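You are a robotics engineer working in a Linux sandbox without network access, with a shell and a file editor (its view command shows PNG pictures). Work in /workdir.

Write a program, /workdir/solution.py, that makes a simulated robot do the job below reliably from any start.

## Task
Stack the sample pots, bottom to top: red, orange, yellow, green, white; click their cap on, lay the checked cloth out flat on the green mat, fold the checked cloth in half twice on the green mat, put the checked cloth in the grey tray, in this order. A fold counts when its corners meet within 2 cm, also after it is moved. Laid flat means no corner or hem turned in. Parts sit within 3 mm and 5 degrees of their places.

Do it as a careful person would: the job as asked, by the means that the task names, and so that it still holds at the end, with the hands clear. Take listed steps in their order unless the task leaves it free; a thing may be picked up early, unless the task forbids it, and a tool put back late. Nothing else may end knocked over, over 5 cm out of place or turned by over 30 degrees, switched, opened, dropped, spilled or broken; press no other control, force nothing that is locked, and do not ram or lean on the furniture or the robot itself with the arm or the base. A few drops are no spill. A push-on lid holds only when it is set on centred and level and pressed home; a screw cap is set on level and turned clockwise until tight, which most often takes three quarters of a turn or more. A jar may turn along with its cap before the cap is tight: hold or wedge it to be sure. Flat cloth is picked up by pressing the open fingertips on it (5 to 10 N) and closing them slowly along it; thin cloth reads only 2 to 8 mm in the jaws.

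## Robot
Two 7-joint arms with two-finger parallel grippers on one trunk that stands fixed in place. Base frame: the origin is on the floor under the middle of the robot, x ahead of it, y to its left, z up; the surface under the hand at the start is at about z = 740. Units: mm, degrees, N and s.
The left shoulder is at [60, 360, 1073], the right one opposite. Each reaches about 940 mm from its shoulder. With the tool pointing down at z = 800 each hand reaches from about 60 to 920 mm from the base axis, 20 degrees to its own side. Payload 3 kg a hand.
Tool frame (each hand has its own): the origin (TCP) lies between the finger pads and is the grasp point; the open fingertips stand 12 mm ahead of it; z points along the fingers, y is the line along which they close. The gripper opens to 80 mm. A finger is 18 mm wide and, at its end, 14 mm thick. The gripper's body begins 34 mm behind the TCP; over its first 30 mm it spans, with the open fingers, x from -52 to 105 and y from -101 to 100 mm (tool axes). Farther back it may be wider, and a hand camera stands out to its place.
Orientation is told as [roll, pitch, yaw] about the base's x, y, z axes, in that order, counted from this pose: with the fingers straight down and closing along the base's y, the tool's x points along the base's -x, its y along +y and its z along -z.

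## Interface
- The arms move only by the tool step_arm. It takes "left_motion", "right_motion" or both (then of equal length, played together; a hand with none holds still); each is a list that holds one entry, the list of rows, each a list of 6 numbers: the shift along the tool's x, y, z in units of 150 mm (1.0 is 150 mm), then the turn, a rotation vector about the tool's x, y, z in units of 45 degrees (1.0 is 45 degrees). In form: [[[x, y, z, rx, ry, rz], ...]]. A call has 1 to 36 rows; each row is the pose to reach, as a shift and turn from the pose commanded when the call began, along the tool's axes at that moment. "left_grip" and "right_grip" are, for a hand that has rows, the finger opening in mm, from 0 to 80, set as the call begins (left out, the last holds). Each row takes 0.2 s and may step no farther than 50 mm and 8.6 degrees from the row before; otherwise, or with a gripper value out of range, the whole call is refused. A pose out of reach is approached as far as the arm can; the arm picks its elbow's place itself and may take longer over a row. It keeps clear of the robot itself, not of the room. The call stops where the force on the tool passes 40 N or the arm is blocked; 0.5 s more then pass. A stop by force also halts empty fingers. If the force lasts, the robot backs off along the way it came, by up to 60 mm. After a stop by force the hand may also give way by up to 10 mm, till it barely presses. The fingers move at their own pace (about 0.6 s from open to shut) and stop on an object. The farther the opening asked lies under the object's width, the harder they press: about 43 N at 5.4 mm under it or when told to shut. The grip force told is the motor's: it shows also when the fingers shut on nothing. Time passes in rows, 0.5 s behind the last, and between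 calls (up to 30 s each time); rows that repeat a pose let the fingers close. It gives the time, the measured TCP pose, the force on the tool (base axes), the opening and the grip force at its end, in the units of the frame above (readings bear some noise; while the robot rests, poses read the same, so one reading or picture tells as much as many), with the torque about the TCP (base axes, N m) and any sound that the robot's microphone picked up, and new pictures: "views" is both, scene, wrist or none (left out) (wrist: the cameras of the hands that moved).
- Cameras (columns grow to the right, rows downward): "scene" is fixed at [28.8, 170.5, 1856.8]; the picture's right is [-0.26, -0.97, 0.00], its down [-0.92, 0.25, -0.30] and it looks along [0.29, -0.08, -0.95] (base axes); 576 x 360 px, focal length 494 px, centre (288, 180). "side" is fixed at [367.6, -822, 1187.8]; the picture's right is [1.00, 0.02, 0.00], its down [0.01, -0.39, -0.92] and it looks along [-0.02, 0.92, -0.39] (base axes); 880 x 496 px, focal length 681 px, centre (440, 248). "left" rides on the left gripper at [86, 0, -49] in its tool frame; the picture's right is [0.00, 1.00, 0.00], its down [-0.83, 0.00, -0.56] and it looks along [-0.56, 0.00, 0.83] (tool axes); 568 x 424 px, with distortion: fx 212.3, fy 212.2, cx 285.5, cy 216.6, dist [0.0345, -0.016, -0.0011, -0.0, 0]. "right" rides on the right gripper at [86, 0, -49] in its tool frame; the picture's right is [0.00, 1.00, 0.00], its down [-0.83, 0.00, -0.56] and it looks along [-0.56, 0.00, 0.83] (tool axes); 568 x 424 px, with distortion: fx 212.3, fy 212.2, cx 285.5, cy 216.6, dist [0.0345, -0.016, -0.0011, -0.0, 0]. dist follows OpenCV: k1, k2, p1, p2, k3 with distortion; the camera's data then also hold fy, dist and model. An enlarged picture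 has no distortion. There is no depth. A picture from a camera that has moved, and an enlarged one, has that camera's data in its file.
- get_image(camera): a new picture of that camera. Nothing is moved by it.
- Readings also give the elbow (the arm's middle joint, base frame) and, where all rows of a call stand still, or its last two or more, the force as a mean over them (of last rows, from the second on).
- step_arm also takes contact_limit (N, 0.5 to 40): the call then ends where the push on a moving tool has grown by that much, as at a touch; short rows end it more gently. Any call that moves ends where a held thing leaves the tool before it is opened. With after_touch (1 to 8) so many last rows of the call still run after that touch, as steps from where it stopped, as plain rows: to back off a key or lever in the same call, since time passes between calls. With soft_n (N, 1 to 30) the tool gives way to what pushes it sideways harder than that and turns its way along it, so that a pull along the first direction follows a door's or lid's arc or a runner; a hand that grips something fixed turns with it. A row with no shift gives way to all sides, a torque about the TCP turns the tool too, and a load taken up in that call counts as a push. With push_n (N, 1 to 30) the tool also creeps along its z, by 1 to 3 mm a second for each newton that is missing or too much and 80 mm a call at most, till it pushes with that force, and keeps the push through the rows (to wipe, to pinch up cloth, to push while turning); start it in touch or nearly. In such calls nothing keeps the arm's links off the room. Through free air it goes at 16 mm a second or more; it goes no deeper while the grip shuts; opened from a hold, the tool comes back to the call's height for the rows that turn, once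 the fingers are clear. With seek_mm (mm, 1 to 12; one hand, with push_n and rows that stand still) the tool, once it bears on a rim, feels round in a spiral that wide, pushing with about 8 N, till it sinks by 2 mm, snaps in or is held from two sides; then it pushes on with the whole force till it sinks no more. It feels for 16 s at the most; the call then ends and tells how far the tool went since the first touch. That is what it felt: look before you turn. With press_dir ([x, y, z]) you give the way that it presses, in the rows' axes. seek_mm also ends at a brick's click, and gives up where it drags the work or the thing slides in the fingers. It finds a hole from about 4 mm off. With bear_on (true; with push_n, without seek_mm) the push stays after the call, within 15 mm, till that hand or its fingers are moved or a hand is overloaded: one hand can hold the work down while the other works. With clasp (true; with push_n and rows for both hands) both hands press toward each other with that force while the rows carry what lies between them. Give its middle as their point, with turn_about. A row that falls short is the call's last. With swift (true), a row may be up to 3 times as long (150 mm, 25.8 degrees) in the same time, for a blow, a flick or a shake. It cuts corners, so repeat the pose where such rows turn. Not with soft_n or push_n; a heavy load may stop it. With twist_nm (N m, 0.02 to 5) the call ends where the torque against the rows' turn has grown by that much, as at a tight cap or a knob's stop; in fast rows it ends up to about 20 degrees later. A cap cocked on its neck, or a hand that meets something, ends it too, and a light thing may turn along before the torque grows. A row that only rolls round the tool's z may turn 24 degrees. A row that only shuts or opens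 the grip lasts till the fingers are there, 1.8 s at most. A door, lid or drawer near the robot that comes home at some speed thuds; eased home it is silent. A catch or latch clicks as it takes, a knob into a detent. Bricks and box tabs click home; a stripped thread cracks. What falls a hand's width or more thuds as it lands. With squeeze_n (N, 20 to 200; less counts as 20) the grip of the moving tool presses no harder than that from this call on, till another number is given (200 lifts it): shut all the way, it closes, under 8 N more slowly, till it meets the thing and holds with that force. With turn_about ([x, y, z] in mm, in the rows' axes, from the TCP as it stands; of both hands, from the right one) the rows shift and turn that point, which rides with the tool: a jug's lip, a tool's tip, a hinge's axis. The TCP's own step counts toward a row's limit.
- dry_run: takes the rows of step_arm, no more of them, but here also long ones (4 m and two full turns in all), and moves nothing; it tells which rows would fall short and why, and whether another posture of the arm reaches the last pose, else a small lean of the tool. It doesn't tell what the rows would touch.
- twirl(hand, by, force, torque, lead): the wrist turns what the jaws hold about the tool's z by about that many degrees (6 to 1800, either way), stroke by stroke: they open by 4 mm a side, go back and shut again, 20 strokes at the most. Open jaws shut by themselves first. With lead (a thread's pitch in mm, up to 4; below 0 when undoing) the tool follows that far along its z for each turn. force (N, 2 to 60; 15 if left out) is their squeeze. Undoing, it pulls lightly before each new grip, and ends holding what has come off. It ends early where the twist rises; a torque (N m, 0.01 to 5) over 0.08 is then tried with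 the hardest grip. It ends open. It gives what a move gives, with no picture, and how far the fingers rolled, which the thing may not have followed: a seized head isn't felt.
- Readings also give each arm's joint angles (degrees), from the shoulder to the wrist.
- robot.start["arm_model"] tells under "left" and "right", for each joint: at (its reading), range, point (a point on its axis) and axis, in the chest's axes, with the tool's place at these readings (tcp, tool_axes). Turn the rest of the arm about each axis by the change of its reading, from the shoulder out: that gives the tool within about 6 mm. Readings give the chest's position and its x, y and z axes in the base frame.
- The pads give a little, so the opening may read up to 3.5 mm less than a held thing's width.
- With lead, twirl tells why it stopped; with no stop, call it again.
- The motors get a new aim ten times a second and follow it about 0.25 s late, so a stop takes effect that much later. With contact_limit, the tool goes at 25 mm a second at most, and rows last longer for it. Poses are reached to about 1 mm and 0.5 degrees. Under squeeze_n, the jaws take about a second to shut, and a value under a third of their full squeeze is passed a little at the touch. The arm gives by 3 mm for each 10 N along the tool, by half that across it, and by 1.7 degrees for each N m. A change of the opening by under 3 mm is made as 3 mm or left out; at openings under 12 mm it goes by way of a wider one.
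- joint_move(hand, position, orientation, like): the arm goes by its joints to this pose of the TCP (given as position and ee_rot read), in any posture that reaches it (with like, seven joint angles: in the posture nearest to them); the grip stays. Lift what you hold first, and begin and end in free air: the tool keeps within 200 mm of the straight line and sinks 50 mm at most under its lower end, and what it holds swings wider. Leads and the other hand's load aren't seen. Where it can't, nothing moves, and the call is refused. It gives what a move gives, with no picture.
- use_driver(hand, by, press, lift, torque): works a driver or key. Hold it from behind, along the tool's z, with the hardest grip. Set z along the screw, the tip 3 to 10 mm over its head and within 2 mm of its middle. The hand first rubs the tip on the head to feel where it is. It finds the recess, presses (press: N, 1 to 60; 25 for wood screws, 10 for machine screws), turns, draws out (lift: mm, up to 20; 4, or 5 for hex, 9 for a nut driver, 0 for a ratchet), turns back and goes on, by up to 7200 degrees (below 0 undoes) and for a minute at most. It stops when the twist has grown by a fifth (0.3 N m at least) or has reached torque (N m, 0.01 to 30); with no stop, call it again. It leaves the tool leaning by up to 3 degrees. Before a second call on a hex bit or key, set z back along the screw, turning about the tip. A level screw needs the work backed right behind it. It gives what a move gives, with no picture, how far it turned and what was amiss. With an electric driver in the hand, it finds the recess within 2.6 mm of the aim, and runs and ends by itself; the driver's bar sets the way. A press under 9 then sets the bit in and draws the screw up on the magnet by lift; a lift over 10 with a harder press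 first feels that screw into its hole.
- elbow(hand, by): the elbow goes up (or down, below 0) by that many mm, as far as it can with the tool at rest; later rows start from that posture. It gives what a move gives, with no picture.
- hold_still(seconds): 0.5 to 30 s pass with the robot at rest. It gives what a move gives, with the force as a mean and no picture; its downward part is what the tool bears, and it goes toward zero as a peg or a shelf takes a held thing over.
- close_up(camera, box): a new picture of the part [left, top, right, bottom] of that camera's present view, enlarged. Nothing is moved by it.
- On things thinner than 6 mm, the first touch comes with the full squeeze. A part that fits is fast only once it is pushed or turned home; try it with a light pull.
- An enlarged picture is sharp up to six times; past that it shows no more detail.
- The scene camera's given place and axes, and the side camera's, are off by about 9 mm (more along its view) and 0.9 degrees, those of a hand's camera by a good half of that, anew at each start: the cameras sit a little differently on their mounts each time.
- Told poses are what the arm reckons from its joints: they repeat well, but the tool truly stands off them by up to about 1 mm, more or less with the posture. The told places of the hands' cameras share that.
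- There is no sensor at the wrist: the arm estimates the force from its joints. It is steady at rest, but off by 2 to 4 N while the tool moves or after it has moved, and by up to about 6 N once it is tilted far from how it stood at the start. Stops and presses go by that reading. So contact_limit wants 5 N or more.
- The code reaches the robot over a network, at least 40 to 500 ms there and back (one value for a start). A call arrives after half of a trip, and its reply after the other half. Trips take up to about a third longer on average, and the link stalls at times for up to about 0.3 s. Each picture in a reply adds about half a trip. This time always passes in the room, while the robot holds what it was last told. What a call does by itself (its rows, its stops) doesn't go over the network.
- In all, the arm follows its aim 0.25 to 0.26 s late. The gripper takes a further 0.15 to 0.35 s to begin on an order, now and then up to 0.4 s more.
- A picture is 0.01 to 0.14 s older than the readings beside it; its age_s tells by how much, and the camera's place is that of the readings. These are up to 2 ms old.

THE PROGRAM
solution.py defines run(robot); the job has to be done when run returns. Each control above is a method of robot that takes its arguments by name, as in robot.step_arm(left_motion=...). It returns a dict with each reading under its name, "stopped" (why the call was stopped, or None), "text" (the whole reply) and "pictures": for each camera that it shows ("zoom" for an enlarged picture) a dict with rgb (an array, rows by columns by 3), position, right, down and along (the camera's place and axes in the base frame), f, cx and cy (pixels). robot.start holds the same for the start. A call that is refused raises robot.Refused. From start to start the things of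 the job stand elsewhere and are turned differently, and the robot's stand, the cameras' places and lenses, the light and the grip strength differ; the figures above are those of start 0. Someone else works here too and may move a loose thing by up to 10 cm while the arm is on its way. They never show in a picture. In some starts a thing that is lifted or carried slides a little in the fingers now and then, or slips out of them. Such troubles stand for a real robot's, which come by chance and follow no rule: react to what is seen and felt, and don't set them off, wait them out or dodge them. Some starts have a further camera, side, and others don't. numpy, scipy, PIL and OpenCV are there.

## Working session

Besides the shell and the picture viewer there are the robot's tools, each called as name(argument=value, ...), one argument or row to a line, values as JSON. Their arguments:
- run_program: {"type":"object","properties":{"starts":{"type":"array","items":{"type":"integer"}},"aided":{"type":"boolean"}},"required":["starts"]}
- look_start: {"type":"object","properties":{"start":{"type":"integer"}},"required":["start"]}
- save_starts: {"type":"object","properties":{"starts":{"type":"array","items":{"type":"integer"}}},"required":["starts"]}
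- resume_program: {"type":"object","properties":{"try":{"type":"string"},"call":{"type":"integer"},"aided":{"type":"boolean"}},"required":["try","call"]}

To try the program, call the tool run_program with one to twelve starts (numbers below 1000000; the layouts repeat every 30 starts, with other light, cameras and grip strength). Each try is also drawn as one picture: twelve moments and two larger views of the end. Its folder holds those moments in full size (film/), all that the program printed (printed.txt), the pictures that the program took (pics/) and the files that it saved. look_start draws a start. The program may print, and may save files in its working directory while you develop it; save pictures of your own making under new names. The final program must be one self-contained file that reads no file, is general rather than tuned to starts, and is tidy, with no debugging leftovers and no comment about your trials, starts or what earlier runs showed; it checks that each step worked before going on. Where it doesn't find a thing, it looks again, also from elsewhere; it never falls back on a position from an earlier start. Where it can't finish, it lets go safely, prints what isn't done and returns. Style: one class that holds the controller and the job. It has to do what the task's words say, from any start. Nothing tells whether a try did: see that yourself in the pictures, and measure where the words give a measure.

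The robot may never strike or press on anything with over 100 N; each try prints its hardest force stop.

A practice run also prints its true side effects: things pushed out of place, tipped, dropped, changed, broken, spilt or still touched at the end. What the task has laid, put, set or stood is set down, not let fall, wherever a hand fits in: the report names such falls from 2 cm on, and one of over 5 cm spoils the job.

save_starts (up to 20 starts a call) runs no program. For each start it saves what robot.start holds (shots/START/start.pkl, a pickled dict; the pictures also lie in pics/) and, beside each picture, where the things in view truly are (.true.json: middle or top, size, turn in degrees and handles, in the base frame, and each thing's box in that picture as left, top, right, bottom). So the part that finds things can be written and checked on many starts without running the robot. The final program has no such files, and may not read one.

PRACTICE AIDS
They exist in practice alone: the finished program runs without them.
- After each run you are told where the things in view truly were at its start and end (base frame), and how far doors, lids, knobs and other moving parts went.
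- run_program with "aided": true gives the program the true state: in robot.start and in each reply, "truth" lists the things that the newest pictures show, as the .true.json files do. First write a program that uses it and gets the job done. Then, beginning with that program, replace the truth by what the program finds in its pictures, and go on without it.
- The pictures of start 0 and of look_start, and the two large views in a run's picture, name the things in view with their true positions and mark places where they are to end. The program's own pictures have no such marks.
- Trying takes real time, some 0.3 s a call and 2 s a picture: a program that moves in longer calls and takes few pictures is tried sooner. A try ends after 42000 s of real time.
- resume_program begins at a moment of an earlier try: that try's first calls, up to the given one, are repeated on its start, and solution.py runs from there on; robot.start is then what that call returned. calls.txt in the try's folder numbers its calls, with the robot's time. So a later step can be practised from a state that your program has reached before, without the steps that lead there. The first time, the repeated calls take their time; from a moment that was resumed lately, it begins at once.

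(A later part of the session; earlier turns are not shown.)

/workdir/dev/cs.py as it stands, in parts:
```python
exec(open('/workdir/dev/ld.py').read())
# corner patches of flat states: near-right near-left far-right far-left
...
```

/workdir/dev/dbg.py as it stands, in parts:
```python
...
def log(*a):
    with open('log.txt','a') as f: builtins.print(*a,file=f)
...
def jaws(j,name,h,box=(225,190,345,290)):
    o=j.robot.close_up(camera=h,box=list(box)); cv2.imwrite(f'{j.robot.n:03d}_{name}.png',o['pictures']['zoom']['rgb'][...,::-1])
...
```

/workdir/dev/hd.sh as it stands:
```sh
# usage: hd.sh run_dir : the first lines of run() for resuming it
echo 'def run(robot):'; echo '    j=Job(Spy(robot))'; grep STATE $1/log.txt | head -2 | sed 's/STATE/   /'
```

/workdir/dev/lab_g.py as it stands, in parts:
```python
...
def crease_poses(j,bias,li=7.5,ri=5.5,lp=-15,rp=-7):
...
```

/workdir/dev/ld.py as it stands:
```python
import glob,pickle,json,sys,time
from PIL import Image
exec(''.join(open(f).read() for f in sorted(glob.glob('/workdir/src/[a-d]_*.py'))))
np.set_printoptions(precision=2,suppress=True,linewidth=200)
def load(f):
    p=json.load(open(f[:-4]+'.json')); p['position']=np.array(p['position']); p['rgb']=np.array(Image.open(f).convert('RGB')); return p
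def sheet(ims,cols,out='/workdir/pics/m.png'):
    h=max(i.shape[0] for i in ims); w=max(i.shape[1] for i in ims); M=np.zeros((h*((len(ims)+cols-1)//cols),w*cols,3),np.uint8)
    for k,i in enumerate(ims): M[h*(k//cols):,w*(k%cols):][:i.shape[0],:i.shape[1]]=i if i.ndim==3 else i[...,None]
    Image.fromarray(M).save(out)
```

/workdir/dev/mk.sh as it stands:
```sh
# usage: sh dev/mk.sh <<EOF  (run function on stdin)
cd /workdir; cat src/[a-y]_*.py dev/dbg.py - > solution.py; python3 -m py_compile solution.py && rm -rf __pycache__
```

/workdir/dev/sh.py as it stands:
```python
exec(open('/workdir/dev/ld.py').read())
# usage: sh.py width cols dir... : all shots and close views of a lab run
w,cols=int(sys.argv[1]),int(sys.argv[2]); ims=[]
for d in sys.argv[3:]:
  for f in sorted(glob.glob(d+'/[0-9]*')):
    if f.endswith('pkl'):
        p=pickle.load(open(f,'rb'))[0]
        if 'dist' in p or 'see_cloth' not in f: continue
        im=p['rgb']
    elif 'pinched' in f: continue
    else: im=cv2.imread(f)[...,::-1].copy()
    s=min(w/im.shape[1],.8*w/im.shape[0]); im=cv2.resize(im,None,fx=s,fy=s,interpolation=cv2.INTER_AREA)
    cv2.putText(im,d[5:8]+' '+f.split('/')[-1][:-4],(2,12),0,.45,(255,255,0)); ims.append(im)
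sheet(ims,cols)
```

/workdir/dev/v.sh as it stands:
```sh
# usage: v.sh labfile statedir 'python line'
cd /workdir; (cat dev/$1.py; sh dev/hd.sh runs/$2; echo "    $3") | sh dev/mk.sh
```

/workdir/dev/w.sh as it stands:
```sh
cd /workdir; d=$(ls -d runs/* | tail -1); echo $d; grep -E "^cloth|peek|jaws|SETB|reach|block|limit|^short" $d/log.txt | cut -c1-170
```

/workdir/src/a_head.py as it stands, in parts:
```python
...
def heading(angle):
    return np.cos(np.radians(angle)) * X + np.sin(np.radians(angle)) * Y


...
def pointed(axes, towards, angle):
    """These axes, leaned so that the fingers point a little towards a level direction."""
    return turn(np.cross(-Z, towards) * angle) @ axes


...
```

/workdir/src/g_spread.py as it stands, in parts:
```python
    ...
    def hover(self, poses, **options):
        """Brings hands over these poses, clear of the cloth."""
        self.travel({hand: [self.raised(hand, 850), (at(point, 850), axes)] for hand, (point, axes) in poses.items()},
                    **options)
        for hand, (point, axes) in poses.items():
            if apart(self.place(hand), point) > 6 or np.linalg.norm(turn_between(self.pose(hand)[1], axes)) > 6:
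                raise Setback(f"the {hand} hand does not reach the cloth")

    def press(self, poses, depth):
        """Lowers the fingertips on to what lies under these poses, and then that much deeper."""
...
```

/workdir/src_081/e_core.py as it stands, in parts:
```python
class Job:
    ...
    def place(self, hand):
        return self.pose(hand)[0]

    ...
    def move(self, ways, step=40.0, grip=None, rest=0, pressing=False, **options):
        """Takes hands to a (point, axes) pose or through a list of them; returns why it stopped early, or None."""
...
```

```bash
cd /workdir && sh dev/w.sh; sh dev/v.sh lab_g 081_start158 'varc(j)'
```

```text
runs/100_start158
cloth 0.527 [211 213 359 364] 0.994 [9, 7, 7] [[295, 275, 745], [626, 397, 741], [626, 394, 752], [301, 274, 751]] 0.51 top753 d[8, 11, 346, 347, 351, 352]
peek press x [ 174  175 -177 -172] y [ 6  9 11  8] z [ -3 -14 -11  -4] xy 351 60.4 60.4
peek stop x [ 146  146 -150 -144] y [10 12 14 10] z [ -3 -14 -11  -4] xy 296 3.7 11.2
peek lift x [ 145  146 -152 -142] y [ 9 12 16 13] z [ -8 -19 -18  -9] xy 297 3.7 11.2
peek relax x [ 145  146 -157 -145] y [ 9 12 14 13] z [ -8 -19 -18  -8] xy 302 7.5 12.1
peek shut x [ 145  146 -157 -142] y [ 9 12 14 14] z [ -8 -19 -19  -9] xy 302 4.1 12.1
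peek up x [ 11 -10 -14 -33] y [ 9  7  3 16] z [-157 -159 -191 -152] xy 44 4.1 12.1
peek up x [ 23   7   7 -19] y [ 9  9  3 17] z [-157 -160 -192 -154] xy 42 4.1 12.1
```

resume_program(
  try="081_start158",
  call=160,
  aided=true,
)

```text
start 158: the program crashed; ended at 377 s after 35 calls; force stops 0; side effects: checked cloth is still touched; picture: runs/101_start158/film.png
truly, at the start (base frame, mm): red sample pot middle [397.0, 17.0, 760.0], turned -23.0 degrees; orange sample pot middle [322.0, -185.0, 760.0], turned -80.0 degrees; yellow sample pot middle [404.0, -174.0, 760.0], turned 61.0 degrees; green sample pot middle [391.0, -77.0, 760.0], turned -114.0 degrees; white sample pot middle [302.0, 39.0, 760.0], turned -103.0 degrees; black pot cap middle [299.0, -55.0, 748.0], turned -153.0 degrees; checked cloth middle [486.0, 278.0, 764.0], its own corners [[459.0, 250.0, 741.0], [525.0, 181.0, 741.0], [432.0, 258.0, 772.0], [423.0, 429.0, 741.0]], 17% lying open; green mat top [498.0, 345.0, 740.0], turned -90.0 degrees; grey tray top [573.0, -95.0, 744.0], turned -90.0 degrees; grey tray middle [573.0, -95.0, 755.0], turned -90.0 degrees
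truly, at the end (base frame, mm): red sample pot middle [398.0, 15.0, 760.0], turned -24.0 degrees; orange sample pot middle [322.0, -185.0, 760.0], turned -80.0 degrees; yellow sample pot middle [404.0, -174.0, 760.0], turned 61.0 degrees; green sample pot middle [391.0, -77.0, 760.0], turned -114.0 degrees; white sample pot middle [302.0, 33.0, 760.0], turned -100.0 degrees; black pot cap middle [299.0, -55.0, 748.0], turned -153.0 degrees; checked cloth middle [493.0, 250.0, 850.0], its own corners [[471.0, 314.0, 766.0], [477.0, 295.0, 765.0], [483.0, 309.0, 771.0], [446.0, 284.0, 775.0]], 9% lying open; green mat top [498.0, 345.0, 740.0], turned -90.0 degrees; grey tray top [573.0, -95.0, 744.0], turned -90.0 degrees; grey tray middle [573.0, -95.0, 755.0], turned -90.0 degrees
Traceback (most recent call last):
  File "solution.py", line 1536, in run
    varc(j)
    ~~~~^^^
  File "solution.py", line 1531, in varc
    j.carry({h:pose(h,pull,195) for h in HANDS},step=15); rep(j,'up',angle)
    ~~~~~~~^^^^^^^^^^^^^^^^^^^^^^^^^^^^^^^^^^^^^^^^^^^^^
  File "solution.py", line 1344, in w
    r=f(self,*a,**k)
  File "solution.py", line 896, in carry
    raise Setback("the cloth slipped out of a hand")
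<run_path>.Setback: the cloth slipped out of a hand
```

```bash
cd /workdir && sh dev/w.sh; rm runs/10[01]*/*.pkl; python3 dev/sh.py 260 7 runs/100* runs/101*
```

```text
runs/101_start158
cloth 0.527 [211 213 359 364] 0.994 [9, 7, 7] [[295, 275, 745], [626, 397, 741], [626, 394, 752], [301, 274, 751]] 0.51 top753 d[8, 11, 346, 347, 351, 352]
peek astride x [ 173  174 -172 -167] y [-19 -16 -12 -14] z [-12 -22 -20 -12] xy 346 50.3 3.7
peek pulled x [ 170  171 -174 -169] y [-4 -1  4  1] z [ -6 -17 -14  -7] xy 345 40.3 39.8
peek pulled x [ 169  171 -175 -169] y [ 9 13 17 14] z [ -6 -18 -14  -8] xy 345 30.3 29.8
peek pulled x [ 170  171 -174 -169] y [24 27 31 28] z [ -6 -18 -14  -8] xy 345 20.2 21.8
peek pulled x [ 169  170 -171 -166] y [39 42 47 44] z [ -7 -18 -15  -8] xy 340 16.3 15.8
peek shut x [ 164  166 -166 -161] y [41 43 49 46] z [ -7 -18 -15  -8] xy 332 3.6 15.8
SETBACK the cloth slipped out of a hand
```

View /workdir/pics/m.png

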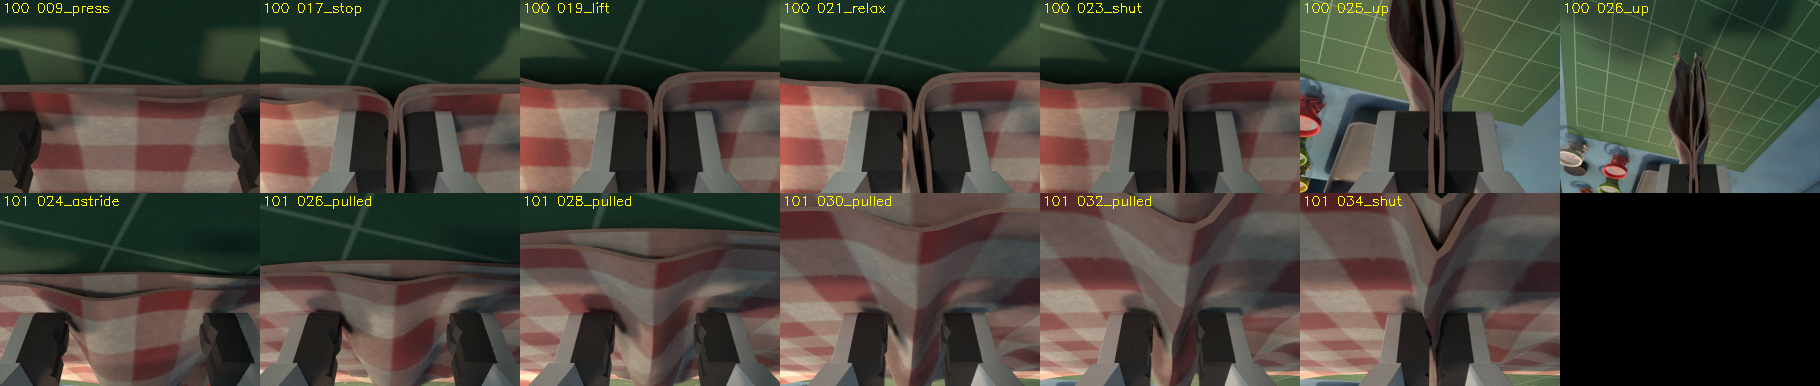

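```bash
cd /workdir && cat > dev/big.py <<'E'
exec(open('/workdir/dev/ld.py').read())
w,cols=int(sys.argv[1]),int(sys.argv[2]); ims=[]
for f in sys.argv[3:]:
    im=cv2.imread(f)[...,::-1]; s=min(w/im.shape[1],.85*w/im.shape[0]); im=cv2.resize(im,None,fx=s,fy=s,interpolation=cv2.INTER_AREA)
    im=(255*np.clip(im/np.percentile(im,99.5),0,1)**.6).astype(np.uint8); cv2.putText(im,f[5:8]+' '+f[14:-4],(2,12),0,.45,(255,255,0)); ims.append(im)
sheet(ims,cols)
E
python3 dev/big.py 520 3 runs/100*/0{17,19,21,23,25,26}*.png
```

```text
(no output)
```

View /workdir/pics/m.png

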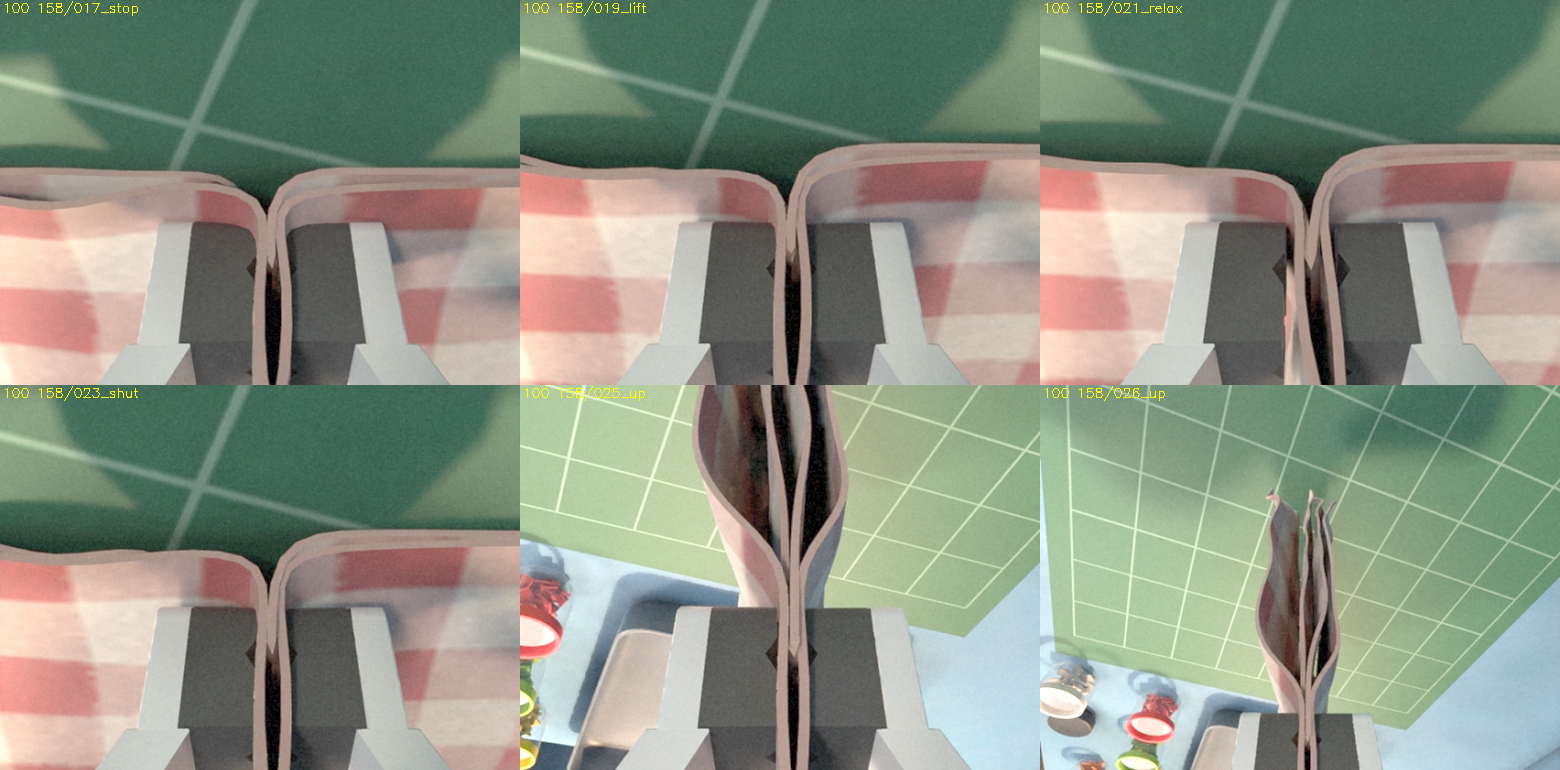

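```bash
cd /workdir && cat >> dev/lab_g.py <<'E'
def rock(j,trials):
    base,angle=crease_poses(j,0,15,11,0,-24); fw=heading(angle); B=(185,215,385,375)
    for roll,bias in trials:
        p,a=base['left']; poses={'left':(p+bias*fw,pointed(a,fw,roll))}
        j.hover(poses,grip=60,squeeze_n=200)
        pressed=j.press(poses,3); M=[]
        for o in (53,46,39,32):
            j.move(pressed,grip=o,pressing=True); M.append(-1000*(np.array(j.state['left_moment'])@heading(angle+90))/j.state['left_force'][2])
        jaws(j,f'r{roll}b{bias}','left',B); log('peek',roll,bias,'CoP',np.round(M),j.state['left_force'],j.place('left')[2])
        for o in (41,50,60): j.move(pressed,grip=o,pressing=True)
E
sh dev/v.sh lab_g 081_start158 'rock(j,[(-1.2,1),(0,1),(1.2,1),(0,-7),(0,-14),(0,8),(0,15),(-1.2,-7),(1.2,-7)])'
```

```text
(no output)
```

resume_program(
  try="081_start158",
  call=160,
  aided=true,
)

```text
start 158: the program ran to its end; ended at 501 s after 111 calls; force stops 0; side effects: checked cloth is still touched; picture: runs/102_start158/film.png
truly, at the start (base frame, mm): red sample pot middle [397.0, 17.0, 760.0], turned -23.0 degrees; orange sample pot middle [322.0, -185.0, 760.0], turned -80.0 degrees; yellow sample pot middle [404.0, -174.0, 760.0], turned 61.0 degrees; green sample pot middle [391.0, -77.0, 760.0], turned -114.0 degrees; white sample pot middle [302.0, 39.0, 760.0], turned -103.0 degrees; black pot cap middle [299.0, -55.0, 748.0], turned -153.0 degrees; checked cloth middle [486.0, 278.0, 764.0], its own corners [[459.0, 250.0, 741.0], [525.0, 181.0, 741.0], [432.0, 258.0, 772.0], [423.0, 429.0, 741.0]], 17% lying open; green mat top [498.0, 345.0, 740.0], turned -90.0 degrees; grey tray top [573.0, -95.0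, 744.0], turned -90.0 degrees; grey tray middle [573.0, -95.0, 755.0], turned -90.0 degrees
truly, at the end (base frame, mm): red sample pot middle [398.0, 15.0, 760.0], turned -24.0 degrees; orange sample pot middle [322.0, -185.0, 760.0], turned -80.0 degrees; yellow sample pot middle [404.0, -174.0, 760.0], turned 61.0 degrees; green sample pot middle [391.0, -77.0, 760.0], turned -114.0 degrees; white sample pot middle [302.0, 33.0, 760.0], turned -100.0 degrees; black pot cap middle [299.0, -55.0, 748.0], turned -153.0 degrees; checked cloth middle [491.0, 256.0, 743.0], its own corners [[303.0, 292.0, 744.0], [600.0, 408.0, 741.0], [600.0, 405.0, 753.0], [317.0, 299.0, 751.0]], 48% lying open; green mat top [498.0, 345.0, 740.0], turned -90.0 degrees; grey tray top [573.0, -95.0, 744.0], turned -90.0 degrees; grey tray middle [573.0, -95.0, 755.0], turned -90.0 degrees
```

```bash
cd /workdir && sh dev/w.sh; python3 dev/big.py 420 3 runs/102*/0*.png
```

```text
runs/102_start158
cloth 0.527 [211 213 360 363] 0.994 [9, 7, 7] [[295, 275, 745], [626, 397, 741], [626, 394, 752], [301, 274, 751]] 0.51 top753 d[8, 11, 346, 347, 351, 352]
peek -1.2 1 CoP [20. 15.  5. -8.] [0.7, 0.1, 6.9] 755.4
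peek 0 1 CoP [-41. -42. -30. -35.] [0.3, 0.5, 7.3] 755.1
peek 1.2 1 CoP [-69. -49. -25. -68.] [1.1, 1.5, 5.1] 755.6
peek 0 -7 CoP [-16. -17. -19. -21.] [0.9, -0.4, 6.9] 755.0
peek 0 -14 CoP [-26. -32. -25. -33.] [2.3, 0.5, 6.9] 755.1
peek 0 8 CoP [-10. -19. -21. -15.] [-0.3, 0.1, 7.3] 755.0
peek 0 15 CoP [-23. -17.   7. -12.] [1.5, 1.4, 7.3] 755.1
peek -1.2 -7 CoP [12.  2.  4. -2.] [-1.4, 1.1, 6.2] 755.4
peek 1.2 -7 CoP [-166.  -39.  -51.  -42.] [0.5, 3.5, 13.2] 755.2
```

View /workdir/pics/m.png

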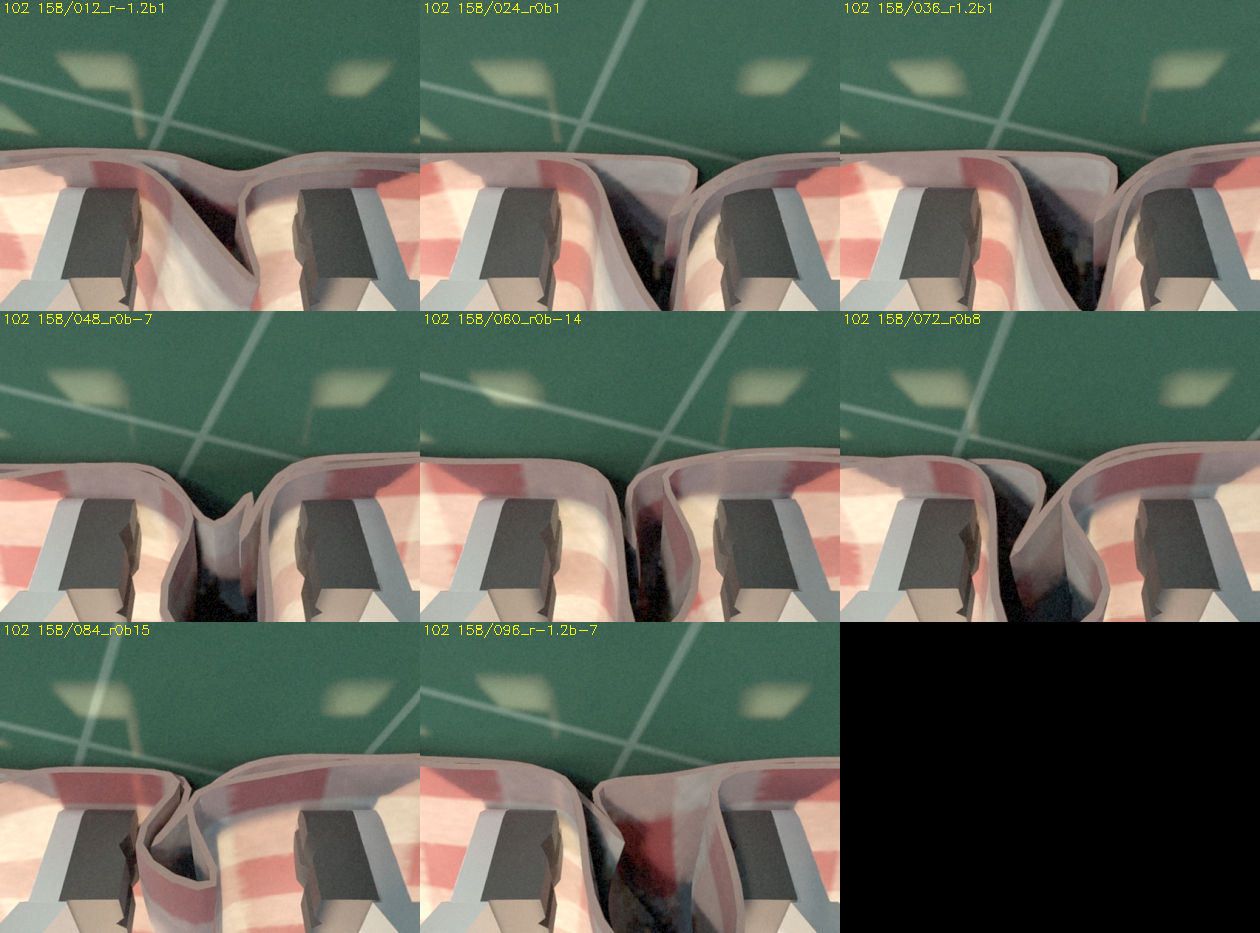

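```bash
cd /workdir && cat src/a_head.py src/e_core.py src/h_fold.py src/z_run.py
```

```text
"""Stacks and caps the sample pots, then spreads the checked cloth, folds it twice and puts it in the tray.

Everything is found with the hand cameras, whose mounts are first calibrated on the grid of the mat.
Lengths are in mm, angles in degrees, and places in the base frame.
"""
from contextlib import suppress
from itertools import permutations

import cv2
import numpy as np
from scipy import ndimage, optimize
from scipy.spatial import cKDTree
from scipy.spatial.transform import Rotation

HANDS = ("left", "right")
SIDE = {"left": 1, "right": -1}
X, Y, Z = np.eye(3)
SHOULDER = {hand: 60 * X + 360 * SIDE[hand] * Y for hand in HANDS}
WRIST = 207.0           # how far the wrist is behind the TCP
SWIFT = 148.0           # the length of a row in a fling
FINGER_LINE = 0.24      # the fingers hide what lies lower than this in a hand picture (tangent of the angle)

TABLE, TABLE_EDGE = 740.0, 235.0
MAT = np.array([440.0, 570.0])
MAT_GRID = 50.0
TRAY = np.array([229.0, 259.0])
TRAY_RIM, TRAY_FLOOR = 30.0, 4.0

# The parts of the stack from the bottom up, with their looks as looks_of tells them.
PARTS = {"red": (1.0, 0.0, 0), "orange": (0.45, -0.5, 0), "yellow": (0.1, -0.75, 0), "green": (-0.15, -0.75, 0),
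         "white": (0.08, -0.1, 0), "cap": (0.0, 0.0, 1)}
POT_RADIUS, POT_HEIGHT, CAP_HEIGHT, NESTING = 26.0, 40.0, 17.0, 6.0

LONG, SHORT, CHECK_PERIOD = 412.0, 352.0, 40.0
# The least and the greatest length and width that the cloth shows when it is roughly spread, and after each good fold.
SPREAD = (388, 328), (436, 376)
FOLDED = ((398, 338), (428, 368)), ((202, 342), (222, 370)), ((200, 170), (225, 195))
BITE = 30.0             # how much of a corner the jaws take
LIFT_AT = 16.0
WIDEST = np.hypot(LONG, SHORT) - 2 * BITE
GAP = 8.0               # how far outside an edge the outer finger comes down for a pinch
PAT = 4.5               # the height at which the fingertips flatten cloth without bearing on the mat
# How the hands take the cloth: the yaw that each prefers, counted from the straight way out of its shoulder, and its pitch.
CASTING = {"left": (69, 25), "right": (-69, 15)}
LAYING = {"left": (69, 0), "right": (40, 0)}
# The way of a hand that casts hanging cloth out behind it: along the mat and above it, in lengths of the cloth.
CAST = ((0.59, 0.93), (0.41, 0.92), (0.22, 0.92), (0.04, 0.92), (0.22, 0.83), (1.0, 0.02))
STEPS = 300             # how often the cloth is looked at and handled before the job is given up


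class Setback(Exception):
    """A step did not work, but may be tried again."""


class GiveUp(Exception):
    """The job cannot be finished."""


# Geometry

def at(point, height):
    return np.array([point[0], point[1], height], float)


def unit(vector):
    return vector / np.linalg.norm(vector)


def apart(first, second):
    """The distance between points, seen from above."""
    return np.linalg.norm((first - second)[..., :2], axis=-1)


def heading(angle):
    return np.cos(np.radians(angle)) * X + np.sin(np.radians(angle)) * Y


def bearing(vector):
    return np.degrees(np.arctan2(vector[1], vector[0]))


def nearest_turn(angle, wanted, period):
    return wanted + (angle - wanted + period / 2) % period - period / 2


def turn(rotation_vector):
    return Rotation.from_rotvec(rotation_vector, degrees=True).as_matrix()


def turn_between(first, second):
    return Rotation.from_matrix(first.T @ second).as_rotvec(degrees=True)


def tool(yaw=0.0, pitch=0.0, roll=0.0):
    """The tool's axes; a positive pitch leans the hand so that its camera rises."""
    return Rotation.from_euler("xyz", [roll, pitch, yaw], degrees=True).as_matrix() @ np.diag([-1.0, 1.0, -1.0])


def pointed(axes, towards, angle):
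    """These axes, leaned so that the fingers point a little towards a level direction."""
    return turn(np.cross(-Z, towards) * angle) @ axes


def jaws_along(hand, point, direction, hold):
    """The axes within a hand's range at which its jaws close best along a level direction, and how far they are off."""
    straight, (preferred, pitch) = bearing(point - SHOULDER[hand]), hold[hand]
    yaw = nearest_turn(bearing(direction) + 90, straight + preferred, 180)
    skew = np.clip(yaw, straight - 120, straight + 120) - yaw
    return tool(yaw + skew, max(pitch, np.interp(apart(point, SHOULDER[hand]), [265, 315], [15, 0]))), skew


def tcp_over(point, axes):
    """Where the TCP is when the lowest edges of the fingertips are at this point."""
    return point - 12 * axes[:, 2] + 9 * axes[:, 0] * np.clip(10 * axes[2, 0], -1, 1)


class Job:
    """The controller of both arms and the job that it does."""

    def __init__(self, robot):
        self.robot = robot
        self.state = robot.start
        self.aim = {hand: self.pose(hand) for hand in HANDS}
        self.mount = {hand: np.zeros(6) for hand in HANDS}
        self.mat = self.tray = self.view = None
        self.heard = ""
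        self.stack = []
        self.corners = []
        self.misses = []
        self.phases = {}
        self.flings = self.lays = self.smoothings = self.span = self.folds = 0

    # Moving

    def pose(self, hand):
        roll, pitch, yaw = self.state[hand + "_ee_rot"]
        return np.array(self.state[hand + "_position"], float), tool(yaw, pitch, roll)

    def place(self, hand):
        return self.pose(hand)[0]

    def opening(self, hand):
        return self.state[hand + "_opening"]

    def rows_through(self, ways, step):
        """Evenly spaced poses that take each hand through its waypoints, all hands in step."""
        rows = {hand: [self.aim[hand]] for hand in ways}
        for goals in zip(*ways.values()):
            legs = {hand: (*rows[hand][-1], point - rows[hand][-1][0], turn_between(rows[hand][-1][1], axes))
                    for hand, (point, axes) in zip(ways, goals)}
            count = max(max(np.linalg.norm(shift) / step, np.linalg.norm(spin) / (24 if step == SWIFT else 8))
                        for _, _, shift, spin in legs.values())
            shares = np.linspace(0, 1, max(1, int(np.ceil(count))) + 1)[1:]
            for hand, (point, axes, shift, spin) in legs.items():
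                rows[hand] += [(point + share * shift, axes @ turn(share * spin)) for share in shares]
        return {hand: poses[1:] for hand, poses in rows.items()}

    def move(self, ways, step=40.0, grip=None, rest=0, pressing=False, **options):
        """Takes hands to a (point, axes) pose or through a list of them; returns why it stopped early, or None."""
        ways = {hand: way if isinstance(way, list) else [way] for hand, way in ways.items()}
        rows = self.rows_through({hand: way + way[-1:] * rest for hand, way in ways.items()}, step)
        if grip is not None:
            options.update({hand + "_grip": float(grip) for hand in ways})
        for first in range(0, len(next(iter(rows.values()))), 36):
            for hand in ways:
                origin, frame = self.aim[hand]
                part = rows[hand][first:first + 36]
                options[hand + "_motion"] = [[[*map(float, (point - origin) @ frame / 150),
                                               *map(float, turn_between(frame, axes) / 45)] for point, axes in part]]
                self.aim[hand] = part[-1]
            self.state = self.robot.step_arm(swift=step == SWIFT, **options)
            self.heard += self.state["text"].partition("heard")[2]
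            for hand in ways:
                (point, axes), (aimed_point, aimed_axes) = self.pose(hand), self.aim[hand]
                astray = np.linalg.norm(point - aimed_point) > 2 or np.linalg.norm(turn_between(axes, aimed_axes)) > 1
                if self.state["stopped"] or (astray and not pressing):
                    self.aim[hand] = point, axes
            if self.state["stopped"] or "out of reach" in self.state["text"]:
                break
        return self.state["stopped"]

    def travel(self, ways, **options):
        """A move that nothing should stop."""
        stopped = self.move(ways, **options)
        if stopped:
            raise Setback(stopped)

    def shifted(self, hand, shift):
        return self.aim[hand][0] + shift, self.aim[hand][1]

    def raised(self, hand, height):
        """The pose to which a hand rises; close to its shoulder it has to lean out to do so."""
        point, axes = self.shifted(hand, Z * max(0.0, height - self.aim[hand][0][2]))
        cramped = np.clip(325 - apart(point - WRIST * axes[:, 2], SHOULDER[hand]), 0, 80)
        return point, pointed(axes, unit(at(SHOULDER[hand] - point, 0)), np.degrees(cramped / WRIST))

    def set_grip(self, hands, opening, **options):
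        return self.move({hand: self.aim[hand] for hand in hands}, grip=opening, **options)

    def untwist(self, hand):
        """Brings the elbow back up if the arm has swung it aside to reach a place near its shoulder."""
        if abs(self.state[hand + "_joint angles"][2]) > 45:
            like = [bearing(self.place(hand) - SHOULDER[hand]), 0, 0, 120, 0, 60, 0]
            try:
                self.state = self.robot.joint_move(hand=hand, position=self.state[hand + "_position"],
                                                   orientation=self.state[hand + "_ee_rot"], like=[*map(float, like)])
            except self.robot.Refused:
                return
            self.aim[hand] = self.pose(hand)

    # Looking

    def picture(self, hand, box=None):
        reply = self.robot.close_up(camera=hand, box=box) if box else self.robot.get_image(camera=hand)
        return remounted(next(iter(reply["pictures"].values())), self.mount[hand])

    def get_bearings(self):
        """Finds the mat and calibrates both hand cameras on its grid."""
        aside = at((500, -330), 1080), tool()
        for y in (300, 450, 150):
            self.travel({"left": (at((580, y), 1130), tool(0, 24)), "right": aside}, grip=80)
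            overview = self.picture("left")
            self.mat = find_mat(overview)
            if self.mat is not None:
                break
        else:
            raise GiveUp("the green mat was not found")
        stations = {"left": [(120, 0, 260, tool(0, 30)), (80, 60, 160, tool(70)), (80, 0, 160, tool()),
                             (80, -30, 160, tool(-90))],
                    "right": [(-20, -220, 240, tool(40, 25)), (-50, -200, 160, tool(120)),
                              (-20, -200, 160, tool(-30))]}
        for shift in (0 * X, 30 * X + 20 * Z):
            views = []
            for hand, poses in stations.items():
                for *offset, axes in poses:
                    self.travel({hand: (self.mat + offset + shift, axes)})
                    views.append((hand, self.picture(hand)))
                self.park(hand)
            mounts, misfit = fit_mounts(views, self.mat)
            if misfit < 0.8:
                self.mount = mounts
                refined = find_mat(remounted(overview, mounts["left"]))
                self.mat = self.mat if refined is None else refined
                return
        raise GiveUp("the hand cameras could not be calibrated")

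    def berth(self, hand):
        return self.mat + ([0, 250, 310] if hand == "left" else [-20, -480, 310]), tool()

    def park(self, *hands):
        for hand in hands:
            self.travel({hand: [self.raised(hand, 880), self.berth(hand)]})
            self.untwist(hand)

    # Folding and putting away

    def take_crease(self, poses, width):
        """Pinches up the cloth under these poses, with both fingers on it."""
        for width in np.minimum(width + np.array([0, 8, 16]), 78):
            self.hover(poses, grip=width, squeeze_n=200)
            self.gather({hand: (*pose, 0 * X) for hand, pose in poses.items()}, width, lift_at=LIFT_AT)
            poses = {hand: pose for hand, pose in poses.items() if not self.holds_cloth(hand)}
            if not poses:
                return
        raise Setback("the cloth could not be pinched up")

    def hang_and_trail(self, poses, hang, angle, goal):
        """Lifts the crease that was taken at these poses until both halves hang together, and lays them at the goal.

        The halves hang down this far, and the crease faces along the angle. They are drawn up over the table's near
        edge, so that no corner is set down on its tip and tucked under.
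        """
        middle, spin = at(np.mean([point for point, _ in poses.values()], axis=0), TABLE), turn(-angle * Z)

        def through(*stations):
            return {hand: [(at((x, goal[1]), TABLE + height) + spin @ (point - middle), pointed(spin @ axes, -X, lean))
                           for x, height, lean in stations] for hand, (point, axes) in poses.items()}

        beyond = TABLE_EDGE - 25
        self.carry({hand: (point + (hang + 30) * Z, axes) for hand, (point, axes) in poses.items()}, step=20)
        self.carry(through((400, hang + 30, 25), (beyond, hang + 20, 45), (beyond, hang - 55, 45)), step=25, rest=2)
        self.carry(through((goal[0] - hang, hang - 55, 40), (goal[0], 20, 27)), step=15)
        self.set_grip(poses, 22)
        self.move(through((goal[0] + 25, 45, 27)), step=5, grip=22)
        self.let_go(*poses)
        self.park("right")
        self.folds, self.smoothings = self.folds + 1, 0

    def fold_first(self, cloth):
        self.phases = {signs: check_phases(self.view, *corner_frame(cloth, *signs)) for signs in ((-1, 1), (1, 1))}
        middle, angle = lie_of(cloth)
        poses = {hand: (tcp_over(middle + turn(angle * Z) @ [SIDE[hand] * (SHORT / 2 - 16), 0, 0], tool()), tool(angle))
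                 for hand in HANDS}
        goal = at((495, self.lane - 20), TABLE)
        self.take_crease(poses, 55)
        self.hang_and_trail(poses, LONG / 2 - 20, angle - 90, goal + (LONG / 4 - 30) * X)
        self.slide(goal, tool(), goal, tool(-70))

    def fold_second(self, cloth):
        """The crease is so short that the hands have to lean apart."""
        middle, angle = lie_of(cloth)
        reach, poses = sides_of(cloth)[:, 0].mean() / 2 - 14, {}
        for hand in HANDS:
            axes = tool(angle - 90 * SIDE[hand], -12)
            poses[hand] = tcp_over(middle + turn(angle * Z) @ [-2, SIDE[hand] * reach - 3, 0], axes), axes
        self.take_crease(poses, 70)
        self.hang_and_trail(poses, SHORT / 2 - 27, angle, at((490, max(self.by_tray[1], 150)), TABLE))

    @property
    def by_tray(self):
        """Where the folded cloth lies before it goes into the tray."""
        return at((self.tray[0][0] - 170, max(self.tray[0][1] + 272, self.mat[1] - 168)), TABLE)

    def corners_meet(self, cloth, slack):
        """Whether the corners of the top layer are as good as at those of the folded cloth's outline."""
        frames = {signs: corner_frame(cloth, *signs) for signs in list(self.phases)[:3 - self.folds]}
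        return all(shortfall(self.view, corner + 6 * self.folds * Z, sides, self.phases[signs]) < slack
                   for signs, (corner, sides) in frames.items())

    def put_in_tray(self, cloth):
        """Takes the cloth where both folds meet, so that no layer can slide, and trails it over the rim."""
        self.park("left")
        self.locate_tray()
        corners = corners_of(cloth)
        inward = unit(corners[-1, 1] - corners[1, -1])
        self.pinch({"right": (corners[1, -1], inward)}, LAYING, 60, roll=2.5, creep=0.6)
        middle, angle, _ = self.tray
        end = at(middle - 70 * heading(angle + 131), TABLE + TRAY_FLOOR + 20)

        def over_tray(*stations):
            return [(end + before * heading(angle + 134) + height * Z, tool(angle + 42)) for before, height in stations]

        lift = [self.shifted("right", 15 * inward + 50 * Z), self.shifted("right", 80 * Z)]
        self.carry({"right": lift + over_tray((220, 72))}, step=15)
        self.overview()
        self.carry({"right": over_tray((100, 72), (45, 50), (0, 0))}, step=8)
        self.set_grip(["right"], 16)
        self.move({"right": over_tray((0, 10), (-26, 12), (-26, 0), (-26, 0), (-20, 120))}, step=6, grip=16)

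    def cloth_in_tray(self):
        """The cloth if it lies in the tray or over its rim, else None."""
        floor = at(self.tray[0], TABLE + TRAY_FLOOR)
        for _ in self.survey(floor - self.mat, floor - self.mat + [-40, 60, 0]):
            cloth = self.see_cloth("right", floor)
            if cloth is not None and outside(cloth, *self.tray).min() < -40:
                return dyed_part(self.view, cloth)
        return None

    def take_from_tray(self, cloth):
        inner = cloth[outside(cloth, *self.tray) < outside(cloth, *self.tray).min() + 30].mean(0)
        spot = self.tray[0] + np.clip(inner - self.tray[0], -55, 55)
        point = tcp_over(at(spot, TABLE + TRAY_FLOOR), tool())
        self.hover({"right": (point, tool())}, grip=70, squeeze_n=200)
        self.gather({"right": (point, tool(), Y)}, 70)
        self.carry({"right": self.raised("right", 1180)}, step=20)
        self.put_down()
        self.park("right")

    def check_tray(self):
        """Tells whether the cloth lies folded in the tray; if it is there but not so, it goes back on the mat."""
        self.put_down()
        self.park("left")
        cloth = self.cloth_in_tray()
        if cloth is None:
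            raise Setback("the cloth was not found")
        if self.folds == 2 and self.lies_stowed(cloth):
            return True
        self.folds = 0
        self.take_from_tray(cloth)
        return False

    def lies_stowed(self, cloth):
        return (measures(cloth, (190, 160), (232, 205), 0.5) and self.corners_meet(cloth, 18)
                and outside(cloth, *self.tray).max() < 10)

    def tend_cloth(self):
        """Looks at the cloth and does the next thing that it needs; tells whether it then lies folded in the tray."""
        cloth = self.overview()
        if cloth is None or np.median(outside(cloth, *self.tray)) < 0:
            return self.check_tray()
        middle, angle = lie_of(cloth)
        lane = at((490, self.lane), TABLE)
        if not self.folds:
            if self.holds_cloth("right") or not lies_flat(cloth, 7.5 if self.smoothings < 2 else 11.5):
                self.spread(cloth)
            elif apart(middle, lane) > 30 or outside(cloth, self.mat, 0, MAT).max() > 0:
                self.drag(cloth, lane)
            else:
                self.fold_first(cloth)
        elif not measures(cloth, *FOLDED[self.folds]) or not self.corners_meet(cloth, 17):
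            self.shake_out(cloth)
        elif self.folds == 1:
            self.fold_second(cloth)
        elif not self.smoothings:
            self.smoothings = 1
            self.smooth(corners_of(cloth)[-1, 1], heading(angle + 135), 14)
        elif apart(middle, self.by_tray) > 14 or abs(angle) > 6:
            self.drag(cloth, self.by_tray)
        else:
            self.put_in_tray(cloth)
            return self.check_tray()
        return False

    def fold_cloth(self):
        for _ in range(STEPS):
            try:
                if self.tend_cloth():
                    return
            except Setback:
                self.clear_hands()
        raise GiveUp("the cloth did not come to lie as it should")

    # The whole job

    def clear_hands(self):
        self.put_down()
        for hand in HANDS[::-1]:
            self.move({hand: self.berth(hand)})
            self.untwist(hand)

    def run(self):
        to_do = ["stacking and capping the pots", "laying out and folding the cloth, and putting it in the tray"]
        try:
            self.get_bearings()
            for step in (self.stack_pots, self.fold_cloth):
                step()
                self.clear_hands()
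                del to_do[0]
        except (GiveUp, Setback, self.robot.Refused) as reason:
            print(f"Stopped, because {reason}. Not done: {'; '.join(to_do)}.")
            self.clear_hands()


def run(robot):
    Job(robot).run()
```

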